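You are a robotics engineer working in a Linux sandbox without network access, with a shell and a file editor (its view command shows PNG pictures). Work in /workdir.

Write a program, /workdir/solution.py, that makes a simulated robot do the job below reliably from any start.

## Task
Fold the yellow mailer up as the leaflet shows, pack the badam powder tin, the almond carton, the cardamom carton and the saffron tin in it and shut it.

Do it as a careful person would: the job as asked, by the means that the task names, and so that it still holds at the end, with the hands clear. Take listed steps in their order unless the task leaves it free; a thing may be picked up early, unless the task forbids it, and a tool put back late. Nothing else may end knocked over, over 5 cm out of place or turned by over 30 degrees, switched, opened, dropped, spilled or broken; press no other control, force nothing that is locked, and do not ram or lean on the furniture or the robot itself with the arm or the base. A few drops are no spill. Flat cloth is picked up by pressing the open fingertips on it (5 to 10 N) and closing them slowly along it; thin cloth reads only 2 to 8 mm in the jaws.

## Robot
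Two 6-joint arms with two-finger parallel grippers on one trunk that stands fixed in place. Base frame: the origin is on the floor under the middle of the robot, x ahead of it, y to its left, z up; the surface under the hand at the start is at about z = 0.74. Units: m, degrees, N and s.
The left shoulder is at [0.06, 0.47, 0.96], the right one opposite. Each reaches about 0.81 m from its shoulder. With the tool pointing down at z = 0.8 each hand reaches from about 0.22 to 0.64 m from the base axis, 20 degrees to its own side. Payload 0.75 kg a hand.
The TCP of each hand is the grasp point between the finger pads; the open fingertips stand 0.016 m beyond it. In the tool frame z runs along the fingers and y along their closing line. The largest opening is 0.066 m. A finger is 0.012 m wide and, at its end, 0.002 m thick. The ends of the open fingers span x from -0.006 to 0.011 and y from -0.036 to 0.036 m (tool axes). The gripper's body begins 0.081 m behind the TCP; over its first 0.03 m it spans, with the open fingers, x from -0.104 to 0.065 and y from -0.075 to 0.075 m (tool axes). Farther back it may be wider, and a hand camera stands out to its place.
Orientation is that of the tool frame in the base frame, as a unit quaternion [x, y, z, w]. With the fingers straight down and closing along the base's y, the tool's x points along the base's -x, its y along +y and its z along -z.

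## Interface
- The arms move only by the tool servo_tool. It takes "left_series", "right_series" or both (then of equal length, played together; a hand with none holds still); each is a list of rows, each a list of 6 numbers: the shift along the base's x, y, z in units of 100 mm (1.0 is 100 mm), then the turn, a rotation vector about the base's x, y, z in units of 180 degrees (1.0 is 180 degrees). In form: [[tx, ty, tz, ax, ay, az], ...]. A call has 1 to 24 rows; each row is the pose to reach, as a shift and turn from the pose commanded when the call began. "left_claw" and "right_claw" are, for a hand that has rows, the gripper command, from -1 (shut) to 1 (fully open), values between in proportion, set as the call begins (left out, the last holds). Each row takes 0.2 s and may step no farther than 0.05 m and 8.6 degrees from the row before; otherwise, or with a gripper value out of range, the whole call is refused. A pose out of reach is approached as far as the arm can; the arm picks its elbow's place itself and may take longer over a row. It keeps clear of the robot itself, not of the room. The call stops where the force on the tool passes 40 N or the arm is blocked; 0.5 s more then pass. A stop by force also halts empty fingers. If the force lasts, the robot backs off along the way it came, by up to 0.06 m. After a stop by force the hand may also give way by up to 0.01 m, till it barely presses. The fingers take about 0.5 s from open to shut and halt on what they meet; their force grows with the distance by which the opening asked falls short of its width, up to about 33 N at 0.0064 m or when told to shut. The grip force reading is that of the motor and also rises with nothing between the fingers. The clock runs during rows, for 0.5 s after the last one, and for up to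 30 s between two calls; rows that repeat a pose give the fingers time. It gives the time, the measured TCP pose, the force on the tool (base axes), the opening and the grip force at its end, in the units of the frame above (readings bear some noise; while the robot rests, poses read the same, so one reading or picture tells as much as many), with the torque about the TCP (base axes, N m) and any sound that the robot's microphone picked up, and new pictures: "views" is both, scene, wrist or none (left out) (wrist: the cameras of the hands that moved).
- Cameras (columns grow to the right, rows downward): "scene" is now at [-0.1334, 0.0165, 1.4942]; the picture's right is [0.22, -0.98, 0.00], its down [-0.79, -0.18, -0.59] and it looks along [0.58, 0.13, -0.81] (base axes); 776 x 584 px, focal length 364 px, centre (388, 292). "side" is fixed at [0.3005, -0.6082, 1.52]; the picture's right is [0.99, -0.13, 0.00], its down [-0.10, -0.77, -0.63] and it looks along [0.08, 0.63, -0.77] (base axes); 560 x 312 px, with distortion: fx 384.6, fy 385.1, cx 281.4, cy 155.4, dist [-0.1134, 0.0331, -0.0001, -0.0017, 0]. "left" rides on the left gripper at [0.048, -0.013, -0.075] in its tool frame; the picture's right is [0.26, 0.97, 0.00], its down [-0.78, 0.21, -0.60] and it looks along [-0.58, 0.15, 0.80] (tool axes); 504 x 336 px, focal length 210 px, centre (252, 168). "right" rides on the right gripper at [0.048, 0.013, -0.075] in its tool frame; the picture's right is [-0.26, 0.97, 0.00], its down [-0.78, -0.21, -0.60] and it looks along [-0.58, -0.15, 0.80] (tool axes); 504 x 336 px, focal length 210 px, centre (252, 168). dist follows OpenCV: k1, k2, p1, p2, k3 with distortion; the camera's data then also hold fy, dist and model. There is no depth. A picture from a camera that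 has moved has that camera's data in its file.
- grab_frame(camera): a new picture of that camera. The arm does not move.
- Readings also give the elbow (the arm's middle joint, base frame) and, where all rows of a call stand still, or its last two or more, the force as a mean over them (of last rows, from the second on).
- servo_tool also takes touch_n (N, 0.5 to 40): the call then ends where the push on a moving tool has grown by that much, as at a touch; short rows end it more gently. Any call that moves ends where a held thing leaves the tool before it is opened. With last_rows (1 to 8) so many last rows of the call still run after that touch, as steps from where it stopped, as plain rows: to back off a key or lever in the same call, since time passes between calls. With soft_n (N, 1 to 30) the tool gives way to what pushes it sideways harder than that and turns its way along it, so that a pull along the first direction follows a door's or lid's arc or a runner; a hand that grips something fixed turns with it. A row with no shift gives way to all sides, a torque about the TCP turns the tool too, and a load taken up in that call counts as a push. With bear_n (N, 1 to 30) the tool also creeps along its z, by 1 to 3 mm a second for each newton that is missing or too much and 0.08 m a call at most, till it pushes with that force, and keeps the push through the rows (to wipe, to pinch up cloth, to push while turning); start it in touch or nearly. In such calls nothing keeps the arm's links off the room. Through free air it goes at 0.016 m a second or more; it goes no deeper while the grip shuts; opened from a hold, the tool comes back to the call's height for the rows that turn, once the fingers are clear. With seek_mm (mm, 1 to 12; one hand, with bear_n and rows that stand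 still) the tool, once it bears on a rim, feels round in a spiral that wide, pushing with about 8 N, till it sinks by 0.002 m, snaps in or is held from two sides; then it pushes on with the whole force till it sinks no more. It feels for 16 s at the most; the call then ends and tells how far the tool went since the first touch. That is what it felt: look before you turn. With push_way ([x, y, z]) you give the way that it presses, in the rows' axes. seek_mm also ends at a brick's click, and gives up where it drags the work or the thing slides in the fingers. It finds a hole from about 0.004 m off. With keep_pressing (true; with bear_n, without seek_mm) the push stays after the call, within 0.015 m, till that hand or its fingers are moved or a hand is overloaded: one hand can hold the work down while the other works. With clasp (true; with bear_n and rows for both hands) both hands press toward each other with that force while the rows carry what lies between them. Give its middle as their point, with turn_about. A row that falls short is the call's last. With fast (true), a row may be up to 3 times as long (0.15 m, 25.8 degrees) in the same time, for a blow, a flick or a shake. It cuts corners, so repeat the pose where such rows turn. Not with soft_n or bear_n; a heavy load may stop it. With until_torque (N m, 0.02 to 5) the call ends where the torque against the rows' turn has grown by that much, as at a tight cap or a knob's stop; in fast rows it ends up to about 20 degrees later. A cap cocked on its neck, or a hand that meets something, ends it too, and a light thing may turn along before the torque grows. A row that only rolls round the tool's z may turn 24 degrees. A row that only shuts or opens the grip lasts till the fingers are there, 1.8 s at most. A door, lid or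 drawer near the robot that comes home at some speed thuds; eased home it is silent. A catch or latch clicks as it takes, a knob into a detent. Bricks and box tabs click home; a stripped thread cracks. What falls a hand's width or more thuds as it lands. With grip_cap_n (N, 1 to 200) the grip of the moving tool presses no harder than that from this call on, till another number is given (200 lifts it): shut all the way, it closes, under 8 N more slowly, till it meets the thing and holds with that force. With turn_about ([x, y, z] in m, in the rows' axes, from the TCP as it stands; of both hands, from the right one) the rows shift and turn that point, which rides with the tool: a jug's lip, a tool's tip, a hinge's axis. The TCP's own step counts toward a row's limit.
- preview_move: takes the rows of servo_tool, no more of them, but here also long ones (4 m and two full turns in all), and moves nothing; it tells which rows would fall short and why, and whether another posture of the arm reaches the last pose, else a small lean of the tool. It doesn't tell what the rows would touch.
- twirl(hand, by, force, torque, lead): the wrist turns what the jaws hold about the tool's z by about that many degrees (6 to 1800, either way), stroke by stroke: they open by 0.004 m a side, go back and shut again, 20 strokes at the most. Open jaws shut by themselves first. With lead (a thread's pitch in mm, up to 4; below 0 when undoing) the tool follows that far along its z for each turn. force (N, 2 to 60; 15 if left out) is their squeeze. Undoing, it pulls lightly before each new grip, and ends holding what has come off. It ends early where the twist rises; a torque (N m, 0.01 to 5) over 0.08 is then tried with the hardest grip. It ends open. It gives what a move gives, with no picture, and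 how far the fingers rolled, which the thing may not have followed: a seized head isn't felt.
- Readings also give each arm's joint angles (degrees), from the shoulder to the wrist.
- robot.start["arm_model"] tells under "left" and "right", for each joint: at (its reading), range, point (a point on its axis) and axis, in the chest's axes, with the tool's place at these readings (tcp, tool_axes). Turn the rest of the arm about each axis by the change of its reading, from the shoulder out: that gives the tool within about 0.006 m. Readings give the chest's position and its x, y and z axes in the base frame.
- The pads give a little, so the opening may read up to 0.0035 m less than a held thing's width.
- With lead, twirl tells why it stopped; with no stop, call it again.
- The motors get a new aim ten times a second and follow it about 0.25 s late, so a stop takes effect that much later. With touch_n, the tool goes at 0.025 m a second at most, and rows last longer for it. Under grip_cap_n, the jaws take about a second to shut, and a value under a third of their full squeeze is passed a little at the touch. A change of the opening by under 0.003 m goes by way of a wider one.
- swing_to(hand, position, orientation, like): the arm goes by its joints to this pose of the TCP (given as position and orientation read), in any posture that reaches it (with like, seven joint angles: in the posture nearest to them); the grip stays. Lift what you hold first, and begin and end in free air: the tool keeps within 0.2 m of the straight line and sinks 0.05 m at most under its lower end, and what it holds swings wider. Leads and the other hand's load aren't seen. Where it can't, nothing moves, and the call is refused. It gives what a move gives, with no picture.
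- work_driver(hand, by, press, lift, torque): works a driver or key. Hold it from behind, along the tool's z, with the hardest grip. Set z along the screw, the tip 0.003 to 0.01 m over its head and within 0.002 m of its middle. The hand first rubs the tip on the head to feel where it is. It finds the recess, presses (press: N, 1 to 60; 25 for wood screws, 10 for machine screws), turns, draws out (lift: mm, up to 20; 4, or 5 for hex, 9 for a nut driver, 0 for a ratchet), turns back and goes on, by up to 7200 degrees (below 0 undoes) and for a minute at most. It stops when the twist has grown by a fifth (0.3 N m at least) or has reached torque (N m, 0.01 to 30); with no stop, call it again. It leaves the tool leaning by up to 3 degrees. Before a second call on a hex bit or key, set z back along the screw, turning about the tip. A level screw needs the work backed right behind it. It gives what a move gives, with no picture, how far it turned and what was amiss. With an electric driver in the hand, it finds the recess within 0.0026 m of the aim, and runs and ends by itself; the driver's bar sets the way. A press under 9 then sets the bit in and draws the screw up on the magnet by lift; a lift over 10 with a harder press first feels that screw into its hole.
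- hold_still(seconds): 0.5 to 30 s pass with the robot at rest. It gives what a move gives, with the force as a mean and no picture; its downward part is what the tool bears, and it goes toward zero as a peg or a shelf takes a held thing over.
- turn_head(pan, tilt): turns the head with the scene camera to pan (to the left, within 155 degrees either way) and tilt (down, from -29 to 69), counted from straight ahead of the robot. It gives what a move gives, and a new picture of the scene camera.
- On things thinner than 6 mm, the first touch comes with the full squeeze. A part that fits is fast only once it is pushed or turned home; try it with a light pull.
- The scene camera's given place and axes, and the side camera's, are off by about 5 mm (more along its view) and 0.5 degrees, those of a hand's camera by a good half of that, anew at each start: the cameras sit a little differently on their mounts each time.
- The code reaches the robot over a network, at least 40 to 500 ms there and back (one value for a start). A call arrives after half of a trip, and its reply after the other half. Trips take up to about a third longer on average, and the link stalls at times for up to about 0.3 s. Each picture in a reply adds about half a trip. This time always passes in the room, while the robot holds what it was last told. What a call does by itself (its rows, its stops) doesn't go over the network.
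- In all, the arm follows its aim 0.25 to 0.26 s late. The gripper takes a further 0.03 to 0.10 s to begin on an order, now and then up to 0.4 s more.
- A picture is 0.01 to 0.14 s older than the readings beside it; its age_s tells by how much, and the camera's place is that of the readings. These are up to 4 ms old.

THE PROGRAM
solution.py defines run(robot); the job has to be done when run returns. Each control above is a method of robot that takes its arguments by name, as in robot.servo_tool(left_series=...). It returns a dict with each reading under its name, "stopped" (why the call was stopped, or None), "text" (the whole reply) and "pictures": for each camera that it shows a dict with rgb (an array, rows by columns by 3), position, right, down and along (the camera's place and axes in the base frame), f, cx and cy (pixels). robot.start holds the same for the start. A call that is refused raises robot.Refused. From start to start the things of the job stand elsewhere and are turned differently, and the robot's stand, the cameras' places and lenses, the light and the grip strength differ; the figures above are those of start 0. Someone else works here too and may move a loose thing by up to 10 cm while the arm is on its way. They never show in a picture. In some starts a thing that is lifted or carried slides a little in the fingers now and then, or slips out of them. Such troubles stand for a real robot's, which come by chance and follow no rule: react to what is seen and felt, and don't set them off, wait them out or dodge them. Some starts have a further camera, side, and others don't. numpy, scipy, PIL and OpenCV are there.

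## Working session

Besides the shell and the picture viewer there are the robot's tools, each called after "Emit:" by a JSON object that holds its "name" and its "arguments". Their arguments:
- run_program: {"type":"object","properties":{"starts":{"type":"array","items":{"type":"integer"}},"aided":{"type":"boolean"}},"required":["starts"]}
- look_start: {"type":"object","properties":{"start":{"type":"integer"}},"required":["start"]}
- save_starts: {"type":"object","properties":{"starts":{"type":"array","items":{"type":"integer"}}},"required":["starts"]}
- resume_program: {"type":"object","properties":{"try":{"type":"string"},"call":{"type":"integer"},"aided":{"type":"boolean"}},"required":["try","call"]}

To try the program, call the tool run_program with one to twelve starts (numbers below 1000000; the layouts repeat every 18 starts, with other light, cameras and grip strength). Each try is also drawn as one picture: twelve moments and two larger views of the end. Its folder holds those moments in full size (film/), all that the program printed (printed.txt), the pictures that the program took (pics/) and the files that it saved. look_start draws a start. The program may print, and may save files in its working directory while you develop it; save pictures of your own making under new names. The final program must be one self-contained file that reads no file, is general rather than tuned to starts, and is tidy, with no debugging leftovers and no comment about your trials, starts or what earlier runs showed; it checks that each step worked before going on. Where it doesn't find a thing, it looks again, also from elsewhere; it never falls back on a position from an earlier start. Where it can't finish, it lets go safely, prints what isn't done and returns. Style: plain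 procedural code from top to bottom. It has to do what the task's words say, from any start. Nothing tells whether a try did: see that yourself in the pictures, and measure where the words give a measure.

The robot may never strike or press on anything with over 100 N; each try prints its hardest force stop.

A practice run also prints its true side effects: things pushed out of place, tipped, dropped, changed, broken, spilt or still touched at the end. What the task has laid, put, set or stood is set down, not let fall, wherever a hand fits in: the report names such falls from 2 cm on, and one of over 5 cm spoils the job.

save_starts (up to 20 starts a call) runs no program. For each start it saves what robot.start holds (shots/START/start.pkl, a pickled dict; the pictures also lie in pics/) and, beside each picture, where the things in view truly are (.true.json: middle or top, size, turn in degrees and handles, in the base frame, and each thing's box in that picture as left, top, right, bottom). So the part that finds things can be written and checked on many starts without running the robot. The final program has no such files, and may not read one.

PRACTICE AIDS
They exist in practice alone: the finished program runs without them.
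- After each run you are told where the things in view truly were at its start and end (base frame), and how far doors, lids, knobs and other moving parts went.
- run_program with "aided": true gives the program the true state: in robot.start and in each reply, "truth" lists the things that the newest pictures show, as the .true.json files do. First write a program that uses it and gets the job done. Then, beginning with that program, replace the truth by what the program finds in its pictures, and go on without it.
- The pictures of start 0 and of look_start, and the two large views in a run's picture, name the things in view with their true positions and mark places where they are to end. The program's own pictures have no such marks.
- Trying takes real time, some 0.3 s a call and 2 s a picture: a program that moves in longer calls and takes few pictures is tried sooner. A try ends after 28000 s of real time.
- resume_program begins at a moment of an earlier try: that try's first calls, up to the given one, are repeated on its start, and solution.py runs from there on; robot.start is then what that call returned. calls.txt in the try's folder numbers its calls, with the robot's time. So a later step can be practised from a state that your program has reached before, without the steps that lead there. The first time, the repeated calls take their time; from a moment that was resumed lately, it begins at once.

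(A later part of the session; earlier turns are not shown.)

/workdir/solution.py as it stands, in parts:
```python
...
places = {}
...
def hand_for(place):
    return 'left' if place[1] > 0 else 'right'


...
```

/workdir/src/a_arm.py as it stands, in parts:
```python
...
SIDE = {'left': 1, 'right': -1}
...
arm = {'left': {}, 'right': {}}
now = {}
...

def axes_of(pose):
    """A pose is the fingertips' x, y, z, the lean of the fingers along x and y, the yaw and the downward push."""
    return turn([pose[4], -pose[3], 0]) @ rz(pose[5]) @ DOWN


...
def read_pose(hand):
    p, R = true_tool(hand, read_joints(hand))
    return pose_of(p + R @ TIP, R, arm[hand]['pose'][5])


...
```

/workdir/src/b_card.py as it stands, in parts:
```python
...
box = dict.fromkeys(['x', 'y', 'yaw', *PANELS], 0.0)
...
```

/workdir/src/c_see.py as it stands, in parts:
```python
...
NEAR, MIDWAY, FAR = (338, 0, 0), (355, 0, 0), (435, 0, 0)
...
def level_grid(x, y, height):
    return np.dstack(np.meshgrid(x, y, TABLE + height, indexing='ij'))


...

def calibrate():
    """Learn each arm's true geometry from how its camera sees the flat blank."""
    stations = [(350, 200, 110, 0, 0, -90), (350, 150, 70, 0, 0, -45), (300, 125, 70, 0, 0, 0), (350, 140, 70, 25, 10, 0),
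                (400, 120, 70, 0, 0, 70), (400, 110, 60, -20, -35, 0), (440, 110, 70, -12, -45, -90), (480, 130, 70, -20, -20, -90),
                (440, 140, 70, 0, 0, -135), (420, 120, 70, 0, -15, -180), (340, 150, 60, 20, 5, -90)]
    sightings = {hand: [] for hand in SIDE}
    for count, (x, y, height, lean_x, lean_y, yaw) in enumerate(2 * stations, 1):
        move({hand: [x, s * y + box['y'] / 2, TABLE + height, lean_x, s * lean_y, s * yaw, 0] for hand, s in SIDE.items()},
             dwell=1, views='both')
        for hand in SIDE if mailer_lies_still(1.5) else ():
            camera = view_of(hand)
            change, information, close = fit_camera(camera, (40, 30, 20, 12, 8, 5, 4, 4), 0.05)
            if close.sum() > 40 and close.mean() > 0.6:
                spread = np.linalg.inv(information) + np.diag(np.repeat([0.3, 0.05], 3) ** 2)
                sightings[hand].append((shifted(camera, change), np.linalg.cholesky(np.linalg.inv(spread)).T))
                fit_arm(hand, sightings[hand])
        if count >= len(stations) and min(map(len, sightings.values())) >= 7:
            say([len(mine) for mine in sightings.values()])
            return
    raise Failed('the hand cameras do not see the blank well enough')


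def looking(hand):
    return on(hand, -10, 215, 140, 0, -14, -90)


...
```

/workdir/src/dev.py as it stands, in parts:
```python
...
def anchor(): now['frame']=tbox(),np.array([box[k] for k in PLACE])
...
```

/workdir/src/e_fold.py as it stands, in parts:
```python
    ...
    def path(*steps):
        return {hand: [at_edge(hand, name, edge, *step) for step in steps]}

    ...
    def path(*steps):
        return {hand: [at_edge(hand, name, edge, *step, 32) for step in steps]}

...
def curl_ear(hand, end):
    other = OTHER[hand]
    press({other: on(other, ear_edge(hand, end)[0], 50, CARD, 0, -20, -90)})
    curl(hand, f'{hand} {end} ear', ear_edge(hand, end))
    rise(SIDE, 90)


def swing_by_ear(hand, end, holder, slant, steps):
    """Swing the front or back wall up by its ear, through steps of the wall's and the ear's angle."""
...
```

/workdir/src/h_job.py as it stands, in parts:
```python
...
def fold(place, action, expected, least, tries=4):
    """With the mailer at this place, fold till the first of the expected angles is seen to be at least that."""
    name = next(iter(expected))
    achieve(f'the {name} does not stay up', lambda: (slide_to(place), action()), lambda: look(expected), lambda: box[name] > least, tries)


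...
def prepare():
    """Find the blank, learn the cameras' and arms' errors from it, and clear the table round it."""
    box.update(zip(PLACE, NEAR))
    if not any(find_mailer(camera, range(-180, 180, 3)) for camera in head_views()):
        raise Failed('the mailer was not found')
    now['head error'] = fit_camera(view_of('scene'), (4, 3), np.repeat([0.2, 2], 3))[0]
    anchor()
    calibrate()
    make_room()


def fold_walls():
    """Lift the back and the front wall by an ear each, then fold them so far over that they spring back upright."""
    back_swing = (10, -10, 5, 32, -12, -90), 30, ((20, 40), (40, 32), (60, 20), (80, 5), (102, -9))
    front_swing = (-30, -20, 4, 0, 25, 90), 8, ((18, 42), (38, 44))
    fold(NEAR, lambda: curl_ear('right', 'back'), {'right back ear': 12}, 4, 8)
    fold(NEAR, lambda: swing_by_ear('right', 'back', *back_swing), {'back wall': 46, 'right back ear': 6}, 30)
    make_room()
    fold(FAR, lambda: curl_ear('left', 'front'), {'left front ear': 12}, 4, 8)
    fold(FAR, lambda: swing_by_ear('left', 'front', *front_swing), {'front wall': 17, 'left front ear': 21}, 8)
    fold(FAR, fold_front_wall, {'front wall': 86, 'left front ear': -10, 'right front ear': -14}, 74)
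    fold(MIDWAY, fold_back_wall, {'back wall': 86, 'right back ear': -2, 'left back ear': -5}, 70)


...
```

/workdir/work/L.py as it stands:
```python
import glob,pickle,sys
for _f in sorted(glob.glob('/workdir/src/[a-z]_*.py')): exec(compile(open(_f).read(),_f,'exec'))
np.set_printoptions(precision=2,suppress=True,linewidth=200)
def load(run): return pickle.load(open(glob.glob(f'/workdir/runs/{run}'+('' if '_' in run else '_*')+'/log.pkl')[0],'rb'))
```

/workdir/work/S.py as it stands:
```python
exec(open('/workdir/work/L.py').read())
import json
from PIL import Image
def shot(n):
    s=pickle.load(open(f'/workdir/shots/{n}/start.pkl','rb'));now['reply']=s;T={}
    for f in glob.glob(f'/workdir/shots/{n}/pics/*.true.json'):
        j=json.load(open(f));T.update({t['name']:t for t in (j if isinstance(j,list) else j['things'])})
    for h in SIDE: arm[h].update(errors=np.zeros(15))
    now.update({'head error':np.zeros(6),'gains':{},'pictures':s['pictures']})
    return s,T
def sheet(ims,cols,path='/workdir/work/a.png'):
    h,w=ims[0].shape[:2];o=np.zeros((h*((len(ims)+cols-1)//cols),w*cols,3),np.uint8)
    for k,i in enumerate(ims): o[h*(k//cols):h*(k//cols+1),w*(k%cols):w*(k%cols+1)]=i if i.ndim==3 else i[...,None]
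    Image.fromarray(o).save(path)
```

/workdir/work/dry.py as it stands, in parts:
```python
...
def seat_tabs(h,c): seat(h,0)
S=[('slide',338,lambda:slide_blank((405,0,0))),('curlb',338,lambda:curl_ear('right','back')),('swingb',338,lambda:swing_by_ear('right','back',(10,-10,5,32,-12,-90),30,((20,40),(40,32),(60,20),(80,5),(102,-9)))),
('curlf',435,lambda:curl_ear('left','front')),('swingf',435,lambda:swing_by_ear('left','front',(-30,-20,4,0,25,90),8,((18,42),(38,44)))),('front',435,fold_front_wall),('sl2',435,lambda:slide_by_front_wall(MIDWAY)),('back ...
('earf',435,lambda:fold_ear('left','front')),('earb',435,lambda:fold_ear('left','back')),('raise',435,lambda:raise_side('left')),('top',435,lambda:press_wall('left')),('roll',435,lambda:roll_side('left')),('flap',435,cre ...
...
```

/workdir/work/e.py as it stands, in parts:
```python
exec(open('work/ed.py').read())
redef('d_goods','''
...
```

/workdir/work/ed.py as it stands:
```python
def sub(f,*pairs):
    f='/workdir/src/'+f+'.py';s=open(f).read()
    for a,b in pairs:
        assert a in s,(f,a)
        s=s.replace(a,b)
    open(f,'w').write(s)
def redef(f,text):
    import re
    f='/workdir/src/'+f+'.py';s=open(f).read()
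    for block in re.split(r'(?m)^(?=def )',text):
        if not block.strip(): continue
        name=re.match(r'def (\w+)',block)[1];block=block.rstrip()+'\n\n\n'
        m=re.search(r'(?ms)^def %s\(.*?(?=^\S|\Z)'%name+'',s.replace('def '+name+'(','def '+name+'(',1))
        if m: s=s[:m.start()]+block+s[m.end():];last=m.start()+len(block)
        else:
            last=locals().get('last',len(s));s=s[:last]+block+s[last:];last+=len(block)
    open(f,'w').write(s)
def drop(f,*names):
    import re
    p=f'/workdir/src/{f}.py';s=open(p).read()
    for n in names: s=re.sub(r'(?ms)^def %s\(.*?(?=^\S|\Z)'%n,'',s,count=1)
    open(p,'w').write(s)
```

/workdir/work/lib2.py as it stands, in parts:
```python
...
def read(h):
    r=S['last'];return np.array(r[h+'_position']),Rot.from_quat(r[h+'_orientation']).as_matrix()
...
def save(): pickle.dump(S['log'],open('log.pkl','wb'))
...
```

```bash
cd /workdir && cat src/d_goods.py src/g_lid.py
```

```text
# Finding and carrying the goods

GOODS = {
    'almond carton': dict(size=(75, 46, 20), label=(68, 39), tint=(1, 0, -1), place=(4, 44), tilt=15),
    'cardamom carton': dict(size=(62, 40, 18), label=(56, 34), tint=(-1, 3, -2), place=(4, -47), tilt=15),
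    'badam powder tin': dict(size=(56, 56, 26), label=(42, 42), tint=(0, -1, 1), place=(26, -3), tilt=27),
    'saffron tin': dict(size=(38, 38, 17), label=(28, 28), tint=(1, -1.5, 0.5), place=(-28, -3), tilt=3)}
STANDING = {**dict(zip(PLACE, FAR)), **{name: 89 for name in PANELS if 'wall' in name or 'ear' in name}}
places = {}
packed = set()


def outside(size, yaw, offsets):
    """How far outside of a round or square-cornered thing these offsets from its middle lie."""
    if size[0] == size[1]:
        return np.hypot(offsets[..., 0], offsets[..., 1]) - size[0] / 2
    return (abs(offsets[..., :2] @ rz(yaw)[:2, :2]) - np.array(size[:2]) / 2).max(-1)


def search_good(camera, name, middle, reach, cell, floor=0):
    """The x, y and yaw within reach at which a good's white label shows in its coloured rim, or None."""
    good, patch = GOODS[name], level_grid(*[np.arange(-48, 48.1, cell)] * 2, 0)
    grid = level_grid(*(c + np.arange(-r - 50, r + 50.1, cell) for c, r in zip(middle, reach)), floor + good['size'][2])
    rgb = sample(camera['rgb'], project(camera, grid))
    white = np.log(rgb.min(2) + 25)
    tint = (rgb / (rgb.sum(2, keepdims=True) + 20) - TABLE_COLOUR / TABLE_COLOUR.sum()) @ good['tint']
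    best = (-1,)
    for yaw in range(0, 180 if good['size'][0] > good['size'][1] else 1, int(2 * cell)):
        inner, outer = (np.maximum(2.5 - abs(outside(good['label'], yaw, patch) - band), 0) for band in (-2.5, 2.5))
        contrast = cv2.filter2D(white, -1, inner / inner.sum() - outer / outer.sum())
        rim = cv2.filter2D(tint, -1, outer / outer.sum())
        score = np.maximum(contrast, 0) * np.clip(rim, 0.01, 0.16)
        k = np.unravel_index(score.argmax(), score.shape)
        if score[k] > best[0]:
            best = score[k], grid[k], yaw, rim[k], inner, outer
    score, top, yaw, rim, inner, outer = best
    white = np.log(sample(camera['rgb'], project(camera, patch * [1, 1, 0] + top)).min(2) + 25)
    sector = np.round(np.arctan2(patch[..., 1], patch[..., 0]) * 6 / np.pi) % 12
    contrasts = sorted(np.average(white, weights=inner * (sector == i)) - np.average(white, weights=outer * (sector == i))
                       for i in range(12))
    now['match'] = contrasts[0], contrasts[2], contrasts[6], rim
    return np.r_[top[:2], yaw] if contrasts[2] > 0.2 and rim > 0.05 else None


def survey():
    """Find the goods that are not packed yet."""
    names = [name for name in GOODS if name not in packed]
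    for camera in head_views():
        found = {name: search_good(camera, name, (430, -50), (200, 430), 2) for name in names}
        places.update({name: place for name, place in found.items() if place is not None})
        names = [name for name in names if found[name] is None]
        if not names:
            return
    raise Failed(f'the {names[0]} was not found')


def gripping(x, y, yaw, tilt, height):
    """The pose that holds a thing level with its foot at this height, the fingers tilted toward the camera's side."""
    return np.r_[x, y, TABLE + 7 + height, -tilt * rz(yaw)[:2, 0], yaw, 0]


def obstacles(but, state=box):
    """Points on the robot's plate, the leaflet, the mailer's raised panels and the other goods."""
    across = np.arange(-500, 500, 10)
    points = [level_grid([130, 150, 170], across, 93), level_grid([675], across, 20), level_grid([690], across, 100)]
    points += [rim[rim[..., 2] > TABLE + 8] for rim in placed(RIMS, state).values()]
    for name, (x, y, yaw) in places.items():
        top = level_grid(*[np.arange(-44, 45, 4)] * 2, GOODS[name]['size'][2])
        if name != but:
            points.append(top[outside(GOODS[name]['size'], yaw, top) < 1] + [x, y, 0])
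    return np.vstack([mine.reshape(-1, 3) for mine in points])


def room(hand, pose, points):
    """The margin that the open hand has in this pose, to these points and to the limits of the arm."""
    q = joints_for(hand, pose)
    if q is None:
        return -99
    x, y, back = ((points - pose[:3]) @ axes_of(pose) * [1, 1, -1]).T
    flare = np.clip(back, 0, 68) * 0.41
    parts = [(abs(x) - 5 - flare, abs(y) - 35 - flare, -back, back - 91), (abs(x) - 29, abs(y) - 82, 87 - back, back - 220),
             (abs(x - 45) - 26, abs(y) - 39, 77 - back, back - 116), (abs(x + 70) - 43, abs(y) - 25, 100 - back, back - 153)]
    return min(min(np.max(part, 0).min() for part in parts), 69 - q[1], q[2] - 24, q[4] - 10, 170 - abs(q[5]))


def wrist_reaches(hand, x, y, yaw):
    return abs(yaw - np.degrees(np.arctan2(y - 470 * SIDE[hand], x - 60))) < 172


def hand_for(place):
    return 'left' if place[1] > 0 else 'right'


def room_along(hand, route, points):
    """The least margin on the way through these poses, up to what counts as ample."""
    return min(15, *(room(hand, pose, points) for leg in zip(route, route[1:]) for pose in np.linspace(*leg, 12)[1:]))


def clearest(hand, routes, points):
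    return max(routes, key=lambda route: room_along(hand, [arm[hand]['pose'], *route], points))


def grips(name, place, points, tilts=(0, 15, 27, 36)):
    """The ways to pick a good up from this place, as margin, yaw and tilt, the best first."""
    (x, y, yaw), hand, size = place, hand_for(place), GOODS[name]['size']
    yaws = [a for a in yaw + np.arange(-540, 541, 180 if size[0] > size[1] else 15)
            if -230 < a * SIDE[hand] < 170 and wrist_reaches(hand, x, y, a)]
    ways = [(min(room(hand, drawn_back(gripping(x, y, a, tilt, 0), back), points) for back in (0, 70)), a, tilt)
            for a in yaws for tilt in tilts]
    return sorted((way for way in ways if way[0] > 0),
                  key=lambda way: -min(way[0], 10) + way[2] / 10 + abs(way[1] + 120 * SIDE[hand]) / 100)


def check_held(hand, name):
    arm[hand]['loaded'] = opening(hand) > 10
    if abs(opening(hand) - GOODS[name]['size'][1] + 1) > 4:
        raise Failed(f'the {name} is not in the hand')


def pick(hand, name, yaw, tilt):
    """Look at a good from close by till it is seen to lie still, then grip and lift it."""
    hover = drawn_back(gripping(*places[name][:2], yaw, tilt, 0), 70)
    routes = [[turned(hand, hover), hover + height * UP, hover] for height in (25, 70, 110)]
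    move({hand: clearest(hand, routes, obstacles(name))}, grip={hand: 66}, dwell=1, views='wrist')
    for tolerance in (15, 2.5):
        place = search_good(view_of(hand), name, places[name][:2], (8, 8), 1)
        sighted(name, place)
        if place is None:
            raise Failed(f'the {name} is gone')
        change = place - places[name]
        if np.hypot(*change[:2]) > tolerance or abs(wrapped(change[2], 180)) > 15:
            raise Failed(f'the {name} has moved')
        places[name], yaw = place, yaw + wrapped(change[2], 180)
        grip = gripping(*place[:2], yaw, tilt, 0)
        move({hand: drawn_back(grip, 40)} if tolerance > 5 else {hand: grip}, step=6, views='wrist' if tolerance > 5 else None)
    move({hand: grip}, grip={hand: 0}, squeeze=20, dwell=3)
    say('picked', hand)
    check_held(hand, name)
    move({hand: grip + 38 * UP}, step=15)
    check_held(hand, name)
    return yaw


def set_down(hand, name, pose):
    check_held(hand, name)
    move({hand: pose + 25 * UP}, step=12)
    move({hand: pose}, step=5)
    say('set', hand)
    move({hand: pose}, grip={hand: GOODS[name]['size'][1] + 7})
    arm[hand]['loaded'] = False
    move({hand: pose + 88 * UP}, step=15)


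def free_room(camera):
    """A grid over the table with each point's distance from the table's edges and the room that folding needs."""
    grid = level_grid(np.arange(180, 670, 4), np.arange(-520, 520, 4), 0)
    x, y = grid[..., 0], grid[..., 1]
    green = np.mean(sample(camera['green'], project(camera, grid))[15:-5] > 0.05, 0) > 0.55
    free = np.uint8((y > y[0, green].min() - 14) & (y < y[0, green].max() + 14) & (abs(y) > 194) & (x > 212) & (x < 665))
    if 'right outer wall' not in locked:
        for near, far, half in ((180, 510, 243), (400, 470, 290)):
            free[(x >= near) & (x <= far) & (abs(y) < half)] = 0
        for place in np.linspace([box[key] for key in PLACE], NEAR, 8):
            for corners in placed(FACES, dict(zip(PLACE, place))).values():
                cv2.fillPoly(free, [np.int32((corners[0] - grid[0, 0])[:, 1::-1] / 4 + 0.5)], 0)
    return grid, 4 * cv2.distanceTransform(free, cv2.DIST_L2, 5)


def margins(free, size, yaw):
    return cv2.erode(free, np.uint8(outside(size, yaw, level_grid(*[np.arange(-48, 49, 4)] * 2, 0)) < 0), borderValue=0)


def in_the_way(name):
    grid, free = free_room(view_of('scene'))
    i, j = np.int32((places[name][:2] - grid[0, 0, :2]) / 4 + 0.5)
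    return margins(free, GOODS[name]['size'], places[name][2])[i, j] < 4


def free_spots(name):
    """The places outside of the room that folding needs where a good could lie, the best first."""
    size, (x, y), spots = GOODS[name]['size'], places[name][:2], []
    grid, free = free_room(view_of('scene'))
    reach = np.hypot(grid[..., 0] - 60, abs(grid[..., 1]) - 470)
    for end in (0, 45, 90, 135) if size[0] > size[1] else (0,):
        margin = margins(free, size, end) * (grid[..., 1] * y > 0)
        cost = np.hypot(grid[..., 0] - x, grid[..., 1] - y) / 40 + np.maximum(abs(reach - 420) - 110, 0) / 8 - np.minimum(margin, 24)
        spots += [(c, *point[:2], end) for c, point in zip(cost[margin >= 8], grid[margin >= 8])]
    return [spot[1:] for spot in sorted(spots)]


def put_aside(name):
    """Move a good to a free spot, if possible to one where it is easy to grip once the mailer stands."""
    good, hand, points, later = GOODS[name], hand_for(places[name]), obstacles(name), obstacles(name, STANDING)
    ways, spots = grips(name, places[name], points)[:4], free_spots(name)
    for choosy, (x, y, end) in product((True, False) if ways else (), spots):
        if outside(good['size'], end, points - [x, y, 0]).min() < (32 if choosy else 20):
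            continue
        if choosy and not any(way[0] > 5 for way in grips(name, (x, y, end), later, [good['tilt']])):
            continue
        for margin, yaw, tilt in ways:
            goal = gripping(x, y, yaw + wrapped(end - places[name][2], 180), tilt, 0)
            route = [gripping(*places[name][:2], yaw, tilt, 38), goal + 38 * UP, goal]
            if wrist_reaches(hand, x, y, goal[5]) and room(hand, goal, points) > 5 and room_along(hand, route, points) > 0:
                pick(hand, name, yaw, tilt)
                move({hand: goal + 38 * UP})
                return set_down(hand, name, goal)
    raise Failed(f'there is no way to put the {name} aside')


def set_free(name):
    """Move a good that cannot be gripped for packing where it lies, or else what stands too close to it."""
    near = [other for other in GOODS if other not in packed | {name} and np.hypot(*(places[other] - places[name])[:2]) < 95]
    movable = [other for other in (name, *near) if grips(other, places[other], obstacles(other))]
    if not movable:
        slide_to(np.add(FAR, [-25, -60 * np.sign(places[name][1]), 0]))
        survey()
    put_aside(movable[0] if movable else name)


def pack(name):
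    """Carry a good low round the standing lid, over the wall and down; cartons are then pushed on to the wall."""
    (u, v), width = GOODS[name]['place'], GOODS[name]['size'][1]
    hand, tilt = hand_for(places[name]), GOODS[name]['tilt']
    if in_mailer(places[name]):
        return packed.add(name)
    ways = grips(name, places[name], obstacles(name), [tilt])
    if not ways:
        return set_free(name)
    first, last, along = pick(hand, name, *ways[0][1:]), -180 * SIDE[hand], max(in_box(places[name])[0], -50)
    routes = [[gripping(*on(hand, ahead, wide, 0)[:2], yaw, tilt, 38) for ahead, yaw in ((along, first), between, (-50, last))]
              for wide in (260, 290, 320, 345) for between in ((-50, first), (along, last))]
    move({hand: clearest(hand, routes, obstacles(name))}, views='scene')
    check_held(hand, name)
    mailer_lies_still(5)
    beside, goal = (gripping(*pose[:2], last + box['yaw'], tilt, CARD) for pose in (on(hand, u, 175, 0), at(u, v, 0)))
    move({hand: beside + 79 * UP})
    move({hand: goal + 79 * UP}, step=20)
    set_down(hand, name, goal)
    if abs(v) > 30:
        start, end = (at(u, np.sign(v) * side, 11, tilt, 0, last) for side in (abs(v) - width / 2 - 16, 75 - width))
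        move({hand: start + 40 * UP}, grip={hand: 0})
        move({hand: [start, end]}, step=5)
        move({hand: [start, start + 85 * UP]}, step=15)


def in_mailer(place):
    return place is not None and (abs(in_box(place)[:2]) < [55, 90]).all()


def look_inside(name):
    """Measure the mailer anew and see from above, with one hand's camera or else the other's, whether a good lies in it."""
    look()
    for hand in SIDE:
        move({hand: on(hand, -25, 90, 135, 0, 0, -90)}, dwell=1, views='wrist')
        place = search_good(view_of(hand), name, (box['x'], box['y']), (20, 45), 1.5, CARD)
        sighted(name, place)
        if in_mailer(place):
            places[name] = place
            return packed.add(name)
        move({hand: looking(hand)})


# Shutting the lid

TUCKED = ('tuck flap', 'left lid wing', 'right lid wing')


def by_flap(angle):
    return holding('tuck flap', (285, 64), {'back wall': 87, 'tuck flap': angle}, 57, 90 - 0.9 * angle)


def by_wing(hand, lid, angle):
    wing, s = hand + ' lid wing', SIDE[hand]
    return holding(wing, (213, 138 * s), {'back wall': 87, 'lid': lid, wing: angle}, -51 * s, s * (angle - 90))


def astride_crease(lid, flap, down_flap):
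    """The pose of open fingers with the near tip this far down the tuck flap and the far tip on the lid."""
    angles = {'back wall': 88, 'lid': lid, 'tuck flap': flap}
    near = spot('tuck flap', np.array([259 + down_flap, 35, 0]), angles)
    line = spot('lid', np.linspace([180, 35, 0], [259, 35, 0], 200), angles)
    far = line[abs(np.linalg.norm(line - near, axis=1) - 58).argmin()]
    return at(*(near + far) / 2, np.degrees(np.arcsin((far - near)[2] / 58)), np.interp(lid, [42, 60], [-20, -5]), -90)


def on_wall_top(hand, u, v):
    return on(hand, u, v, 66, 6, -42, 0)


def crease_flap():
    """Fold the tuck flap past square while the other hand holds the mailer down."""
    press({'right': on_wall_top('right', -8, 101)}, 12)
    move({'left': [turned('left', by_flap(0)), drawn_back(by_flap(0), 130), drawn_back(by_flap(0), 50)]}, grip={'left': 50})
    pinch({'left': by_flap(0)}, 'tuck flap')
    move({'left': [by_flap(angle) for angle in np.linspace(0, 122, 9)]}, step=10, swing=5)
    say('folded', 'left', 'right')
    ask('hold_still', seconds=10)
    move({'left': [by_flap(angle) for angle in np.linspace(122, 66, 4)]}, step=10, swing=5)
    let_go('left', 80, 30)
    rise(['right'], 150)
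    say('rest')


def leave_wing(hand):
    pose = arm[hand]['pose']
    move({hand: pose}, grip={hand: 16})
    move({hand: [drawn_back(pose, 35), on(hand, -60, 170, 140, 55, -5, -20)]}, step=15)


def straddle_lid(lid):
    pose = astride_crease(lid, max(box['tuck flap'], 68), 35)
    move({'left': [on('left', -20, 170, 220, 0, -20, -90), pose + at(0, 25, 50) - at(0, 0, 0), pose + 15 * UP]}, grip={'left': 58})
    move({'left': pose + 2 * PUSH}, step=4)
    say('on lid', 'left')


def tuck_wings():
    """Fold both wings square, lead them into the mailer with the lid, and leave the left hand holding the lid there."""
    lid, bent = box['lid'], {hand: np.clip(1.6 * box[hand + ' lid wing'], 0, 88) for hand in SIDE}
    first = {hand: by_wing(hand, lid, a) for hand, a in bent.items()}
    move({hand: [on(hand, 0, 230, 200, a / 3, a / 3 - 30, a - 90), drawn_back(first[hand], 60)] for hand, a in bent.items()},
         grip={hand: 40 + a / 3 for hand, a in bent.items()})
    pinch(first, 'lid wing')
    move({hand: [by_wing(hand, lid, angle) for angle in np.linspace(bent[hand], 92, 8)] for hand in SIDE}, step=8, swing=4)
    move({hand: [by_wing(hand, angle, 92) for angle in np.linspace(lid, 43, 6)] for hand in SIDE}, step=8, swing=4)
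    say('swung', *SIDE)
    leave_wing('left')
    straddle_lid(43)
    leave_wing('right')
    say('off', 'left')
    move({'right': on('right', -20, 215, 130, 5, -5, 0)})


def shut_lid():
    """Bring the lid down with its flap bent under so that it goes in behind the front wall, and press it home."""
    if box['lid'] < 40:
        slide_to(FAR)
        tuck_wings()
    else:
        straddle_lid(box['lid'])
    press({'right': on_wall_top('right', 22, 107)}, 14)
    say('held', 'right')
    for step in ((48, 85, 38), (53, 110, 40), (62, 116, 40), (73, 112, 38), (81, 94, 19), (87, 60, 9)):
        if step[0] > box['lid']:
            move({'left': astride_crease(*step) + 4 * PUSH}, step=5, swing=3)
            say(step, 'left')
    rise(['left'], 110, grip={'left': 58})
    say('up')
    press({'left': at(-45, 0, 66, 0, -25, -90)}, 12)
    say('down', 'left')
    ask('hold_still', seconds=15)
    if read_pose('left')[2] < TABLE + 68:
        locked.add('lid')
    rise(SIDE, 150)


def look_at_lid():
    """Measure the lid, its flap and its wings; those that show nowhere outside of the mailer are tucked in."""
    cameras = three_views()
    box.update({'back wall': 88, 'tuck flap': 80, 'left lid wing': 85, 'right lid wing': 85})
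    for reaches in ((16, 10, 6), (6, 4, 3)):
        box['lid'] = max(range(91, -4, -3), key=lambda angle: coverage(cameras, dict(box, lid=angle)) + angle / 2)
        fit_mailer(cameras, reaches)
    for name in ('lid', *TUCKED):
        box[name] = max(range(91, -4, -2), key=lambda angle: coverage(cameras, {**box, name: angle}) + angle / 2)
    say([box[name] for name in ('lid', *TUCKED)])
    seen(0)
```

```bash
cd /workdir && cat work/chk.py | head -60; cat > work/plate.py <<'E'
exec(open('/workdir/work/L.py').read())
import os
def corners(xr,yr,zr): return np.array(list(product(xr,yr,zr)),float)
P={'rail':corners((-25,25),(-78,78),(-75,-108)),'cam':corners((40,65),(-35,35),(-65,-90)),'br':corners((-55,-107),(-21,21),(-88,-133))}
def dense(c):
    lo,hi=c.min(0),c.max(0)
    return np.array(list(product(*[np.linspace(a,b,5) for a,b in zip(lo,hi)])))
P={k:dense(v) for k,v in P.items()}
def gap(p,R):
    out={}
    for k,c in P.items():
        w=c@R.T+p
        dx,dz=w[:,0]-170,w[:,2]-833
        d=np.where((dx>0)&(dz>0),np.hypot(dx,dz),np.maximum(dx,dz))
        out[k]=(d.min(),w[d.argmin()])
    k=min(out,key=lambda k:out[k][0]);return k,out[k][0],out[k][1]
if __name__=='__main__':
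  for d in sorted(sum([glob.glob(f'/workdir/runs/{r}_*') for r in sys.argv[1:]],[])):
    L=pickle.load(open(d+'/log.pkl','rb'))
    e=L[-1]['state']['arm']
    best={}
    for l in L:
        st=l.get('after',l['state'])
        for h in SIDE:
            k,g,w=gap(*st['arm'][h]['sent'])
            key=(l['tag'][4:20],h[0])
            if g<best.get(key,(99,))[0]: best[key]=(g,k,l['n'])
    print(os.path.basename(d),'L',e['left']['errors'][:9].round(1),'R',e['right']['errors'][6:8].round(0))
    print('    ',*['%s/%s %.0f %s n%d;'%(*k,*v) for k,v in best.items() if v[0]<32])
E
python3 work/plate.py 087 086 2>&1 | cut -c1-260
```

```text
# offline clearance checker; exec after L.py
def _boxpts(x,y,d,s=4):
    g=[np.linspace(a,b,max(int(abs(b-a)/s),1)+1) for a,b in (x,y,d)]
    P=np.stack(np.meshgrid(*g,indexing='ij'),-1);m=np.ones(P.shape[:3],bool);m[1:-1,1:-1,1:-1]=False
    return P[m]*[1,1,-1]+[0,0,16]
def grip_parts(hand,pose,w):
    s=SIDE[hand];F=[]
    for d in np.r_[0:20:1.5,20:92:4]:
        e=min(d,68)
        for y in (w/2+e*.07,w/2+2+e*.424):
            F+=[(2.5+x,k*y,16-d) for x in np.linspace(-1,1,5+int(e/6))*(5+e*.384) for k in(1,-1)]
    P=dict(finger=np.array(F),rail=_boxpts((-25,25),(-78,78),(91,124)),cam=_boxpts((40,67),(-13*s-22,-13*s+22),(81,112)),brk=_boxpts((-107,-25),(-21,21),(104,149)),wrist=_boxpts((-30,30),(-35,35),(124,240),8))
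    R=axes_of(pose);p=pose[:3]-R@TIP
    P={k:v@R.T+p for k,v in P.items()}
    q=joints_for(hand,pose)
    if q is not None:
        pts=forward(hand,q)[2];L=np.linspace(pts[2],pts[3],30)
        P['fore']=np.vstack([L+22*np.array(o) for o in np.r_[np.eye(3),-np.eye(3)]])
    return P,q
def panel_dist(name,pts,angles):
    R,t=panel_frames(angles)[name];L=(in_box(pts)-t)@R;poly=np.array(PANELS[name][3],float)
    a=poly;b=np.roll(poly,-1,0);e=b-a;d=L[:,None,:2]-a
    k=np.clip((d*e).sum(2)/(e*e).sum(1),0,1);dist=np.linalg.norm(d-k[...,None]*e,axis=2).min(1)
    y=L[:,1:2];cross=((a[:,1]>y)!=(b[:,1]>y))&(L[:,:1]<a[:,0]+(y-a[:,1])*e[:,0]/(e[:,1]+1e-12))
    dist[cross.sum(1)%2==1]=0
    return (np.hypot(dist,L[:,2]-1.4)-1.4).min()
def check(tag,hands,angles,lim=14):
    out=[];G={}
    for h,(pose,w) in hands.items():
        G[h],q=grip_parts(h,pose,w)
        if q is None: out.append(h[0]+':UNREACH')
        else:
            r=np.linalg.norm(forward(h,q)[2][3]-[60,470*SIDE[h],960])
            if r>575 or max(abs(q[3]),abs(q[5]))>160 or not 18<q[4]<115: out.append('%s:r%.0f q%s'%(h[0],r,q[3:].round()))
        for k,P in G[h].items():
            D={''.join(x[0] for x in n.split()) if ' ' in n else n:panel_dist(n,P,angles) for n in PANELS if k=='finger' or abs(spot(n,np.r_[np.mean(PANELS[n][3],0),0],angles)[2])>2}
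            D['table']=P[:,2].min()-740;D['plate']=np.hypot(np.maximum(P[:,0]-170,0),np.maximum(P[:,2]-833,0)).min()-10
            out+=['%s.%s-%s:%.0f'%(h[0],k[:4],n,d) for n,d in D.items() if d<(lim if k!='finger' else -2 if n in('base','table') else 3)]
    if len(G)==2:
        from scipy.spatial import cKDTree
        d=min((cKDTree(A).query(B)[0].min(),a,b) for a,A in G['left'].items() for b,B in G['right'].items())
        if d[0]<35: out.append('HANDS %.0f %s %s'%d)
    print(tag,' '.join(out))
for h in SIDE: arm[h].update(errors=np.zeros(15))
box.update(x=385,y=0,yaw=0)
from scipy.spatial import cKDTree
def clear(h,pose,w,angles,skip=(),other=None):
    G,q=grip_parts(h,pose,w)
    if q is None: return -50,'unreach'
    r=np.linalg.norm(forward(h,q)[2][3]-[60,470*SIDE[h],960])
    out=[(595-r,'reach'),(175-max(abs(q[3]),abs(q[5])),'q35'),((q[4]-8)*2,'q4')]
    F=G.pop('finger');Bd=np.vstack(list(G.values()))[::3]
    for n in PANELS:
        up=abs(spot(n,np.r_[np.mean(PANELS[n][3],0),0],angles)[2])>2
        if up and n not in skip: out.append((2*panel_dist(n,F,angles),'f-'+n))
        if up: out.append((panel_dist(n,Bd,angles),n))
    out+=[(Bd[:,2].min()-743,'table'),(np.hypot(np.maximum(Bd[:,0]-170,0),np.maximum(Bd[:,2]-833,0)).min(),'plate')]
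    if other is not None: out.append((other.query(np.vstack([F,Bd]))[0].min()-10,'other'))
    return min(out)
def tree(h,pose,w): return cKDTree(np.vstack(list(grip_parts(h,pose,w)[0].values())))
086_start212 L [-1.  -0.1  0.2  1.   0.8 -2.5  7.2 -0.3 -1.6] R [14.  7.]
     mailer is off it/r 21 cam n128; front wall does /l 18 rail n101;
086_start214 L [-0.5  0.  -0.1  1.   0.5  1.5 -4.2 -0.7 -0.1] R [2. 1.]
     front wall does /l 30 rail n87; saffron tin is n/r 23 cam n382;
086_start306 L [  0.1  -0.2   0.7  -2.3  -2.   -1.9 -23.8  -6.1  -0. ] R [-20.   6.]
    
086_start307 L [-0.9 -0.2 -0.1  3.5  1.3  4.5 11.2 -2.2 -0.9] R [-4. -4.]
     front wall does /l 15 rail n135;
086_start308 L [ 0.   0.1  0.  -0.1 -0.9 -5.2  3.3  4.3  0.2] R [20.  2.]
     mailer is off it/r 1 cam n154; front wall does /l 25 rail n127;
086_start309 L [ 0.   0.1 -0.4  2.  -1.9 -0.9 -6.5  3.   0.8] R [-0. -1.]
     mailer is off it/r 18 cam n128; badam powder tin/l 29 rail n351;
086_start310 L [ -0.4  -0.1  -0.1  -1.2  -5.5  -2.1 -31.   -4.   -3.8] R [ 6. -1.]
     mailer is off it/r 15 cam n138; saffron tin is n/r 16 cam n378;
086_start313 L [-0.9  0.3 -0.8  1.9  0.1 -2.1 -3.4 -3.1 -0.1] R [19. -9.]
     mailer is off it/r 9 cam n126; front wall does /l 30 rail n99; saffron tin is n/r 23 rail n364;
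086_start314 L [-0.8 -0.   0.   1.1 -1.8  3.9 -7.7 -0.8  0.3] R [0. 2.]
     front wall does /l 30 rail n114;
086_start315 L [-0.9  0.  -0.1  3.5 -2.1  2.1 -2.2 -6.9  0.5] R [13. -8.]
     badam powder tin/l 30 rail n35; mailer is off it/r 14 cam n142; front wall does /l 30 rail n115;
086_start316 L [ -0.1  -0.1  -0.   -0.8  -2.   -2.5 -22.4  -8.8  -2.6] R [  3. -13.]
     mailer is off it/r 18 cam n155;
086_start318 L [ -0.3   0.4  -0.7   1.2  -1.2  -0.1 -17.   -4.6  -0.8] R [-13.  -5.]
     mailer is off it/r 29 cam n139;
087_start315 L [-0.9  0.1 -0.1  3.5 -2.1  2.1 -2.3 -6.8  0.9] R [13. -8.]
     badam powder tin/l 23 br n361; mailer is off it/r 15 cam n138; front wall does /l 29 rail n111;
087_start316 L [ -0.    0.2  -0.3  -0.8  -2.   -2.4 -22.1  -7.2  -0.1] R [  4. -13.]
     mailer is off it/r 17 cam n138;
087_start401 L [-0.4  0.3 -0.3  0.6 -0.4 -0.7 10.6  7.3  0.6] R [21.  3.]
     mailer is off it/r 2 cam n139; front wall does /l 21 rail n112;
087_start402 L [-1.2 -0.4  0.6  3.2 -0.3 -1.1 -0.8  8.   0.1] R [-11.  10.]
     front wall does /l 28 rail n107; badam powder tin/l 28 rail n354;
087_start404 L [ -0.4   0.1  -0.    1.1  -1.8   4.  -13.1  10.1   0.3] R [-10.  14.]
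    
087_start407 L [-0.5 -0.1  0.1  2.4  1.   1.4 20.1 -7.6  1.2] R [ 20. -16.]
     mailer is off it/r -2 cam n143; back wall does n/l 24 rail n69; front wall does /l 10 rail n116;
087_start408 L [-0.7  0.2 -0.6  1.1 -1.1 -0.1 -2.6 -7.6 -0.9] R [ 4. -6.]
     mailer is off it/r 14 cam n110; front wall does /l 28 rail n83;
087_start409 L [-1.  -0.4  0.3  2.   0.3 -0.2  4.8 -6.6 -1.7] R [ 1. -5.]
     mailer is off it/r 22 cam n138; front wall does /l 21 rail n111;
087_start411 L [ 0.3  0.2 -0.3 -0.2  1.2  5.3  3.6 -2.8  0. ] R [-12.  10.]
     cardamom carton /r 25 br n34; front wall does /l 28 rail n123; badam powder tin/l 11 rail n372;
087_start413 L [-0.3 -0.2  0.8 -0.6  3.2  2.3 30.6 -9.1  0.6] R [15. -8.]
     mailer is off it/l 14 rail n127; back wall does n/l 7 rail n36; front wall does /l 12 rail n96;
```

```bash
cd /workdir && cat > work/t.py <<'E'
exec(open('/workdir/work/L.py').read())
import os
for d in sorted(glob.glob('/workdir/runs/087_*')):
    L=pickle.load(open(d+'/log.pkl','rb'))
    out=[]
    for l in L:
        for t in l['r'].get('truth') or []:
            if 'leaf' in t['name'] and not out: out.append(t)
    xs=[(l['n'],round(l['state']['box']['x'])) for l in L if 'front wall' in l['tag']]
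    print(d[-3:],xs[0],L[-1]['state']['now']['frame'][1]-L[-1]['state']['now']['frame'][0],{k:v for k,v in out[0].items() if k in('centre','size','yaw','tilt')} if out else None)
print({t['name'] for l in L for t in l['r'].get('truth') or []})
E
python3 work/t.py 2>&1 | cut -c1-600
```

```text
315 (96, 434) [ 3.47 -8.52  0.21] {'centre': [0.773, -0.211, 0.873], 'size': [0.42, 0.193, 0.265], 'yaw': -92.0, 'tilt': 0}
316 (96, 433) [-9.67 -5.23  0.59] {'centre': [0.774, -0.133, 0.873], 'size': [0.42, 0.193, 0.265], 'yaw': -92.0, 'tilt': 0}
401 (97, 437) [14.73  7.75  0.33] {'centre': [0.777, -0.095, 0.873], 'size': [0.42, 0.193, 0.265], 'yaw': -90.0, 'tilt': 0}
402 (92, 435) [-1.81  8.02 -0.41] None
404 (95, 434) [-7.14 10.25 -0.06] None
407 (101, 435) [14.35 -9.53  0.05] {'centre': [0.774, -0.048, 0.873], 'size': [0.42, 0.193, 0.265], 'yaw': -91.0, 'tilt': 0}
408 (68, 434) [ 6.21 -5.61  0.06] None
409 (96, 435) [ 6.07 -5.21  0.28] None
411 (108, 434) [-1.68 -1.53 -0.4 ] {'centre': [0.777, 0.005, 0.873], 'size': [0.42, 0.193, 0.265], 'yaw': -90.0, 'tilt': 0}
413 (68, 433) [16.77 -5.49 -0.02] None
{'purple t-shirt', 'yellow mailer left outer wall', 'washing basket', 'yellow mailer front wall', 'yellow mailer left lid wing', 'yellow mailer left wall top', 'yellow mailer right lid wing', 'yellow mailer right back ear', 'cardamom carton', 'yellow mailer back wall', 'almond carton', 'yellow mailer right wall top', 'yellow mailer left back ear', 'badam powder tin', 'yellow mailer lid', 'yellow mailer', 'yellow mailer right outer wall', 'yellow mailer inside', 'yellow mailer right front ear', 'yellow mailer right inner wall', 'saffron tin', 'yellow mailer left inner wall', 'yellow mailer left
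```

View /workdir/start0/pics/000_side.png

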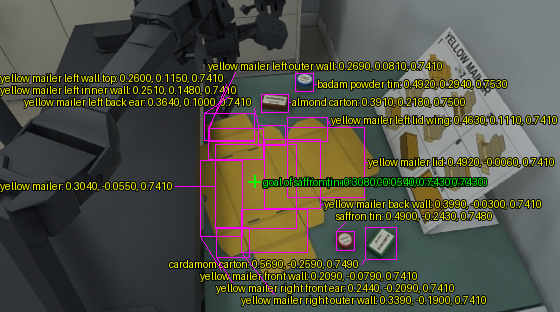

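```bash
cd /workdir && cp -r src old/src_087 && cat > work/t.py <<'E'
exec(open('work/ed.py').read())
sub('c_see',("def looking(hand):",'''def recentre():
    """A shift that both arms seem to share is mostly the head camera's error, so take it out of all places."""
    shift = 0.8 * np.mean([arm[hand]['errors'][6:8] for hand in SIDE], 0)
    for hand in SIDE:
        arm[hand]['errors'][6:8] -= shift
        arm[hand]['pose'] = read_pose(hand)
    now['head error'][:2] -= shift
    box.update(x=box['x'] - shift[0], y=box['y'] - shift[1])


def looking(hand):'''))
sub('h_job',("    anchor()\n    calibrate()\n","    calibrate()\n    recentre()\n    anchor()\n"),
 ("""    fold(FAR, lambda: curl_ear('left', 'front')""","""    fold(clear, lambda: curl_ear('left', 'front')"""),
 ("""    fold(FAR, lambda: swing_by_ear('left', 'front'""","""    fold(clear, lambda: swing_by_ear('left', 'front'"""),
 ("""    fold(FAR, fold_front_wall,""","""    fold(clear, fold_front_wall,"""),
 ("""    fold(NEAR, lambda: curl_ear('right', 'back')""","""    clear = np.add(FAR, [body_margin('left'), 0, 0])
    fold(NEAR, lambda: curl_ear('right', 'back')"""))
sub('a_arm',("def axes_of(pose):",'''def body_margin(hand):
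    """How much nearer to its own body the robot takes a hand to be than it is."""
    return max(arm[hand]['errors'][6], 0)


def axes_of(pose):'''))
sub('d_goods',("""    across = np.arange(-500, 500, 10)
    points = [level_grid([130, 150, 170], across, 93),""","""    across, plate = np.arange(-500, 500, 10), np.array([135, 155, 175]) + body_margin(hand_for(places[but]))
    points = [level_grid(plate, across, 98),"""))
E
python3 work/t.py; grep -n "obstacles(" src/*.py; cat work/plan.py
```

```text
src/d_goods.py:62:def obstacles(but, state=box):
src/d_goods.py:124:    move({hand: clearest(hand, routes, obstacles(name))}, grip={hand: 66}, dwell=1, views='wrist')
src/d_goods.py:193:    good, hand, points, later = GOODS[name], hand_for(places[name]), obstacles(name), obstacles(name, STANDING)
src/d_goods.py:213:    movable = [other for other in (name, *near) if grips(other, places[other], obstacles(other))]
src/d_goods.py:226:    ways = grips(name, places[name], obstacles(name), [tilt])
src/d_goods.py:232:    move({hand: clearest(hand, routes, obstacles(name))}, views='scene')
exec(open('/workdir/work/S.py').read())
import time
def say(t,*a):
    if 'the ' in str(t): LOGS.append(t[:44])
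def sighted(*a):pass
def mark(*a):pass
def goods():pass
def move(paths,**k):
    rows=rows_through({h:np.vstack([arm[h]['pose'],p]) for h,p in paths.items()},30,8)
    for h in rows: arm[h].update(rows[h][-1])
def ask(*a,**k):pass
def check_held(*a):pass
def search_good(c,name,*a):return TRUE[name].copy()
def mailer_lies_still(t):pass
def slide_to(g): box.update(zip(PLACE,np.add(g,rng.uniform(-1,1,3)*[10,8,3])))
def recover():pass
def survey():
    for n in GOODS: places[n]=TRUE[n]+np.r_[rng.normal(size=2),0]
    for h in SIDE:
        arm[h].update(pose=np.array([340,420*SIDE[h],950,0,0,0,0.]),play=np.zeros(6));q=joints_for(h,arm[h]['pose']);arm[h].update(q=q,sent=forward(h,q)[:2])
_pick=pick
def pick(h,n,yaw,t):
    if n in SHOVE:
        SHOVE.remove(n)
        for k in range(200):
            a=rng.uniform(0,7);p=TRUE[n]+np.r_[rng.uniform(50,100)*np.array([np.cos(a),np.sin(a)]),0]
            pts=np.vstack([obstacles(n),*[r[:,0] for r in placed(RIMS,box).values()]])
            if outside(GOODS[n]['size'],p[2],pts-p).min()>10 and abs(p[1])>150 and EDGE[0]+30<p[1]<EDGE[1]-30 and 220<p[0]<640: TRUE[n]=p;LOGS.append('shove %s'%p.round());raise Failed('')
    now['yaw']=_pick(h,n,yaw,t);return now['yaw']
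def set_down(h,n,pose):
    move({h:pose});move({h:pose+88*UP});TRUE[n]=np.r_[pose[:2],(TRUE[n][2]+pose[5]-now['yaw'])%180*('cart' in n)]
    if not in_mailer(TRUE[n]): LOGS.append('%s>%s'%(n[:3],TRUE[n].round().astype(int)))
def look_inside(n):
    if in_mailer(TRUE[n]): packed.add(n)
_view=view_of
rng=np.random.default_rng(int(sys.argv[1]));np.set_printoptions(precision=0)
for n in range(18):
    s,T=shot(n);CAM=_view('scene');view_of=lambda c:CAM;LOGS=[];places.clear();packed.clear();locked.clear()
    TRUE={g:np.array([T[g]['centre'][0]*1000,T[g]['centre'][1]*1000,T[g]['yaw']%180*('cart' in g)]) for g in GOODS}
    box.update(dict.fromkeys(box,0.));box.update(zip(PLACE,NEAR));find_mailer(CAM,range(-45,45,3))
    g,f=free_room(CAM);ys=g[...,1][f>0];EDGE=ys.min(),ys.max()
    SHOVE=[list(GOODS)[rng.integers(4)]] if int(sys.argv[1]) else []
    for h in SIDE: arm[h]['errors']=np.load('/workdir/work/errors.npy')[rng.integers(40)]
    t=time.time();r='ok'
    try:
        make_room();box.update(STANDING);locked.add('right outer wall');LOGS.append('|');pack_goods()
    except Failed as e: r='FAIL '+str(e)
    if r!='ok' or not int(sys.argv[1]) or len(LOGS)>5: print(n,EDGE[1],r,*LOGS[:9],'%.0fs'%(time.time()-t))
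```

```bash
cd /workdir && cat > work/t.py <<'E'
exec(open('/workdir/work/L.py').read())
E=[]
for d in sorted(sum([glob.glob(f'/workdir/runs/{r}_*') for r in ('087','086')],[])):
    a=pickle.load(open(d+'/log.pkl','rb'))[-1]['state']['arm']
    e=np.array([a[h]['errors'] for h in SIDE]);e[:,6:8]-=0.8*e[:,6:8].mean(0);E+=list(e)
E=np.array(E)[:40];print(E[:,6].round(),E[:,7].round());np.save('/workdir/work/errors.npy',E)
E
python3 work/t.py; sed -i "s/('curlf',435/('curlf',450/; s/('swingf',435/('swingf',450/; s/('front',435/('front',450/; s/('sl2',435/('sl2',450/; s/slide_blank((405,0,0))/slide_blank((455,0,0))/" work/dry.py; python3 work/dry.py 2>&1 | cut -c1-200; for s in 0 1 2 3; do (python3 work/plan.py $s > /tmp/p$s.txt 2>&1 &) ; done; sleep 200; cut -c1-200 /tmp/p[0-3].txt
```

```text
[ -1.   5.  -3.   3.  -6.  -3.   8.  -7.  -6.  11.  -4.   3. -21.  16. -10.  13.  -5.   3.  -7.   9. -14.  10.  -5.  -1.  -7.   9. -15.  11.  -2.   8.   4.  -6.  -4.  -1.   4.   4.  -3.   4.   2.
  -1.] [-3.  4. -1.  1. -6.  6.  0. -1.  2. -0.  2. -2. -2.  1.  2. -4. -1.  1. -1. -2. -0. -4. -1. -1. -1. -2.  1. -5.  3. -1.  1.  3.  1.  4.  2. -7. -2. -0. -2. -0.]
slide [82. 31. 11. 56. 71.] 0 [] [ -1. -14. -90.   4.   6.  20.  94.]
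curlb [59. 43. 30. 68. 71.] 0 [] [  -1.   96. -152.   42.    2.   28.   -3.]
swingb [ 49. 103.  26.  93. 169.] 0 [] [  1.  10. -10.   5.  32. -13. -92.]
curlf [83. 57. 23. 69. 77.] 0 [] [  1. -96. 152.  42.  -1. -28.  -3.]
swingf [ 62. 131.  21.  75.  83.] 0 [] [  1. -97. 129.  35.   3. -37.   1.]
front [56. 46. 18. 65. 87.] 0 [] [  1. -56.  35.  61.  21. -18. -85.]
sl2 [ 83.  22.  10.  66. 153.] 0 [] [ -1. -76. -60.  44.  11.  22. -88.]
back [ 46. 146.  25.  94. 148.] 1 ['the right hand cannot reach [ 565. -150.  862.  -19.   77. -121.    0.]'] [  1. -30. 195.   5.   2. -35. -87.]
earf [ 76.  33.  11.  66. 148.] 0 [] [   1. -100.  141.   26.    9.  -20.   93.]
earb [ 46. 153.  13.  78. 141.] 0 [] [  1.  35.  76.  39.  27. -41.  92.]
raise [ 85.  62.  11.  67. 145.] 0 [] [ -1. -76. -65.  59.  13.  27. -91.]
top [ 78.  22.  41.  67. 130.] 0 [] [  1. -12. 104.  66.  17.  -1.  56.]
roll [ 82. 119.  13.  63.  77.] 0 [] [  1. -32.  93.  60.   8. -32.  -3.]
flap [ 58. 166.  24.  84. 123.] 0 [] [  -1.   -8. -101.   66.   10.   41.   -5.]
hold [ 65. 103.  45.  83. 149.] 0 [] [  1.  14. 206. 135.  -0. -29. -80.]
look [60. 15. 53. 84. 71.] 0 [] [  1. -13. 190. 139.  -0. -11. -90.]
lid [ 43. 111.  16.  91. 157.] 0 [] [  1.  41. 122. 149.  28. -24. -37.]
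lid2 [ 45. 114.  20.  91. 157.] 0 [] [  -1.  -42. -190.  136.   32.    7.   15.]
0 360.0 ok alm>[340 284   0] bad>[516 292   0] saf>[ 504 -312    0] | 2s
1 412.0 ok car>[ 444 -328    0] bad>[516 288   0] saf>[ 544 -264    0] | 2s
2 404.0 ok alm>[528 284   0] car>[ 508 -292   90] saf>[ 360 -280    0] | 2s
3 424.0 ok car>[ 552 -272  135] bad>[348 352   0] | 2s
4 424.0 ok alm>[548 268 135] | 1s
5 304.0 ok alm>[568 264   0] bad>[316 272   0] | 2s
6 424.0 ok alm>[356 300  90] car>[ 520 -280    0] | 2s
7 420.0 ok alm>[548 268 135] | 1s
8 412.0 ok alm>[436 332   0] car>[ 308 -280    0] | saf>[ 576 -352    0] 2s
9 320.0 ok alm>[552 264  90] bad>[308 280   0] | 2s
10 324.0 ok alm>[528 284   0] bad>[356 284   0] | 2s
11 368.0 ok alm>[544 272 135] bad>[352 288   0] | 2s
12 424.0 ok | alm>[540 248   0] 1s
13 424.0 ok bad>[352 288   0] saf>[ 544 -264    0] | 2s
14 412.0 ok | 1s
15 412.0 ok alm>[444 332   0] saf>[ 544 -264    0] | 1s
16 412.0 ok | 1s
17 408.0 ok | 1s
8 412.0 FAIL the cardamom carton is not in the mailer alm>[436 332   0] shove [ 257. -317.   90.] | there is no way to put the cardamom carton a there is no way to put the cardamom carton a there is n
```

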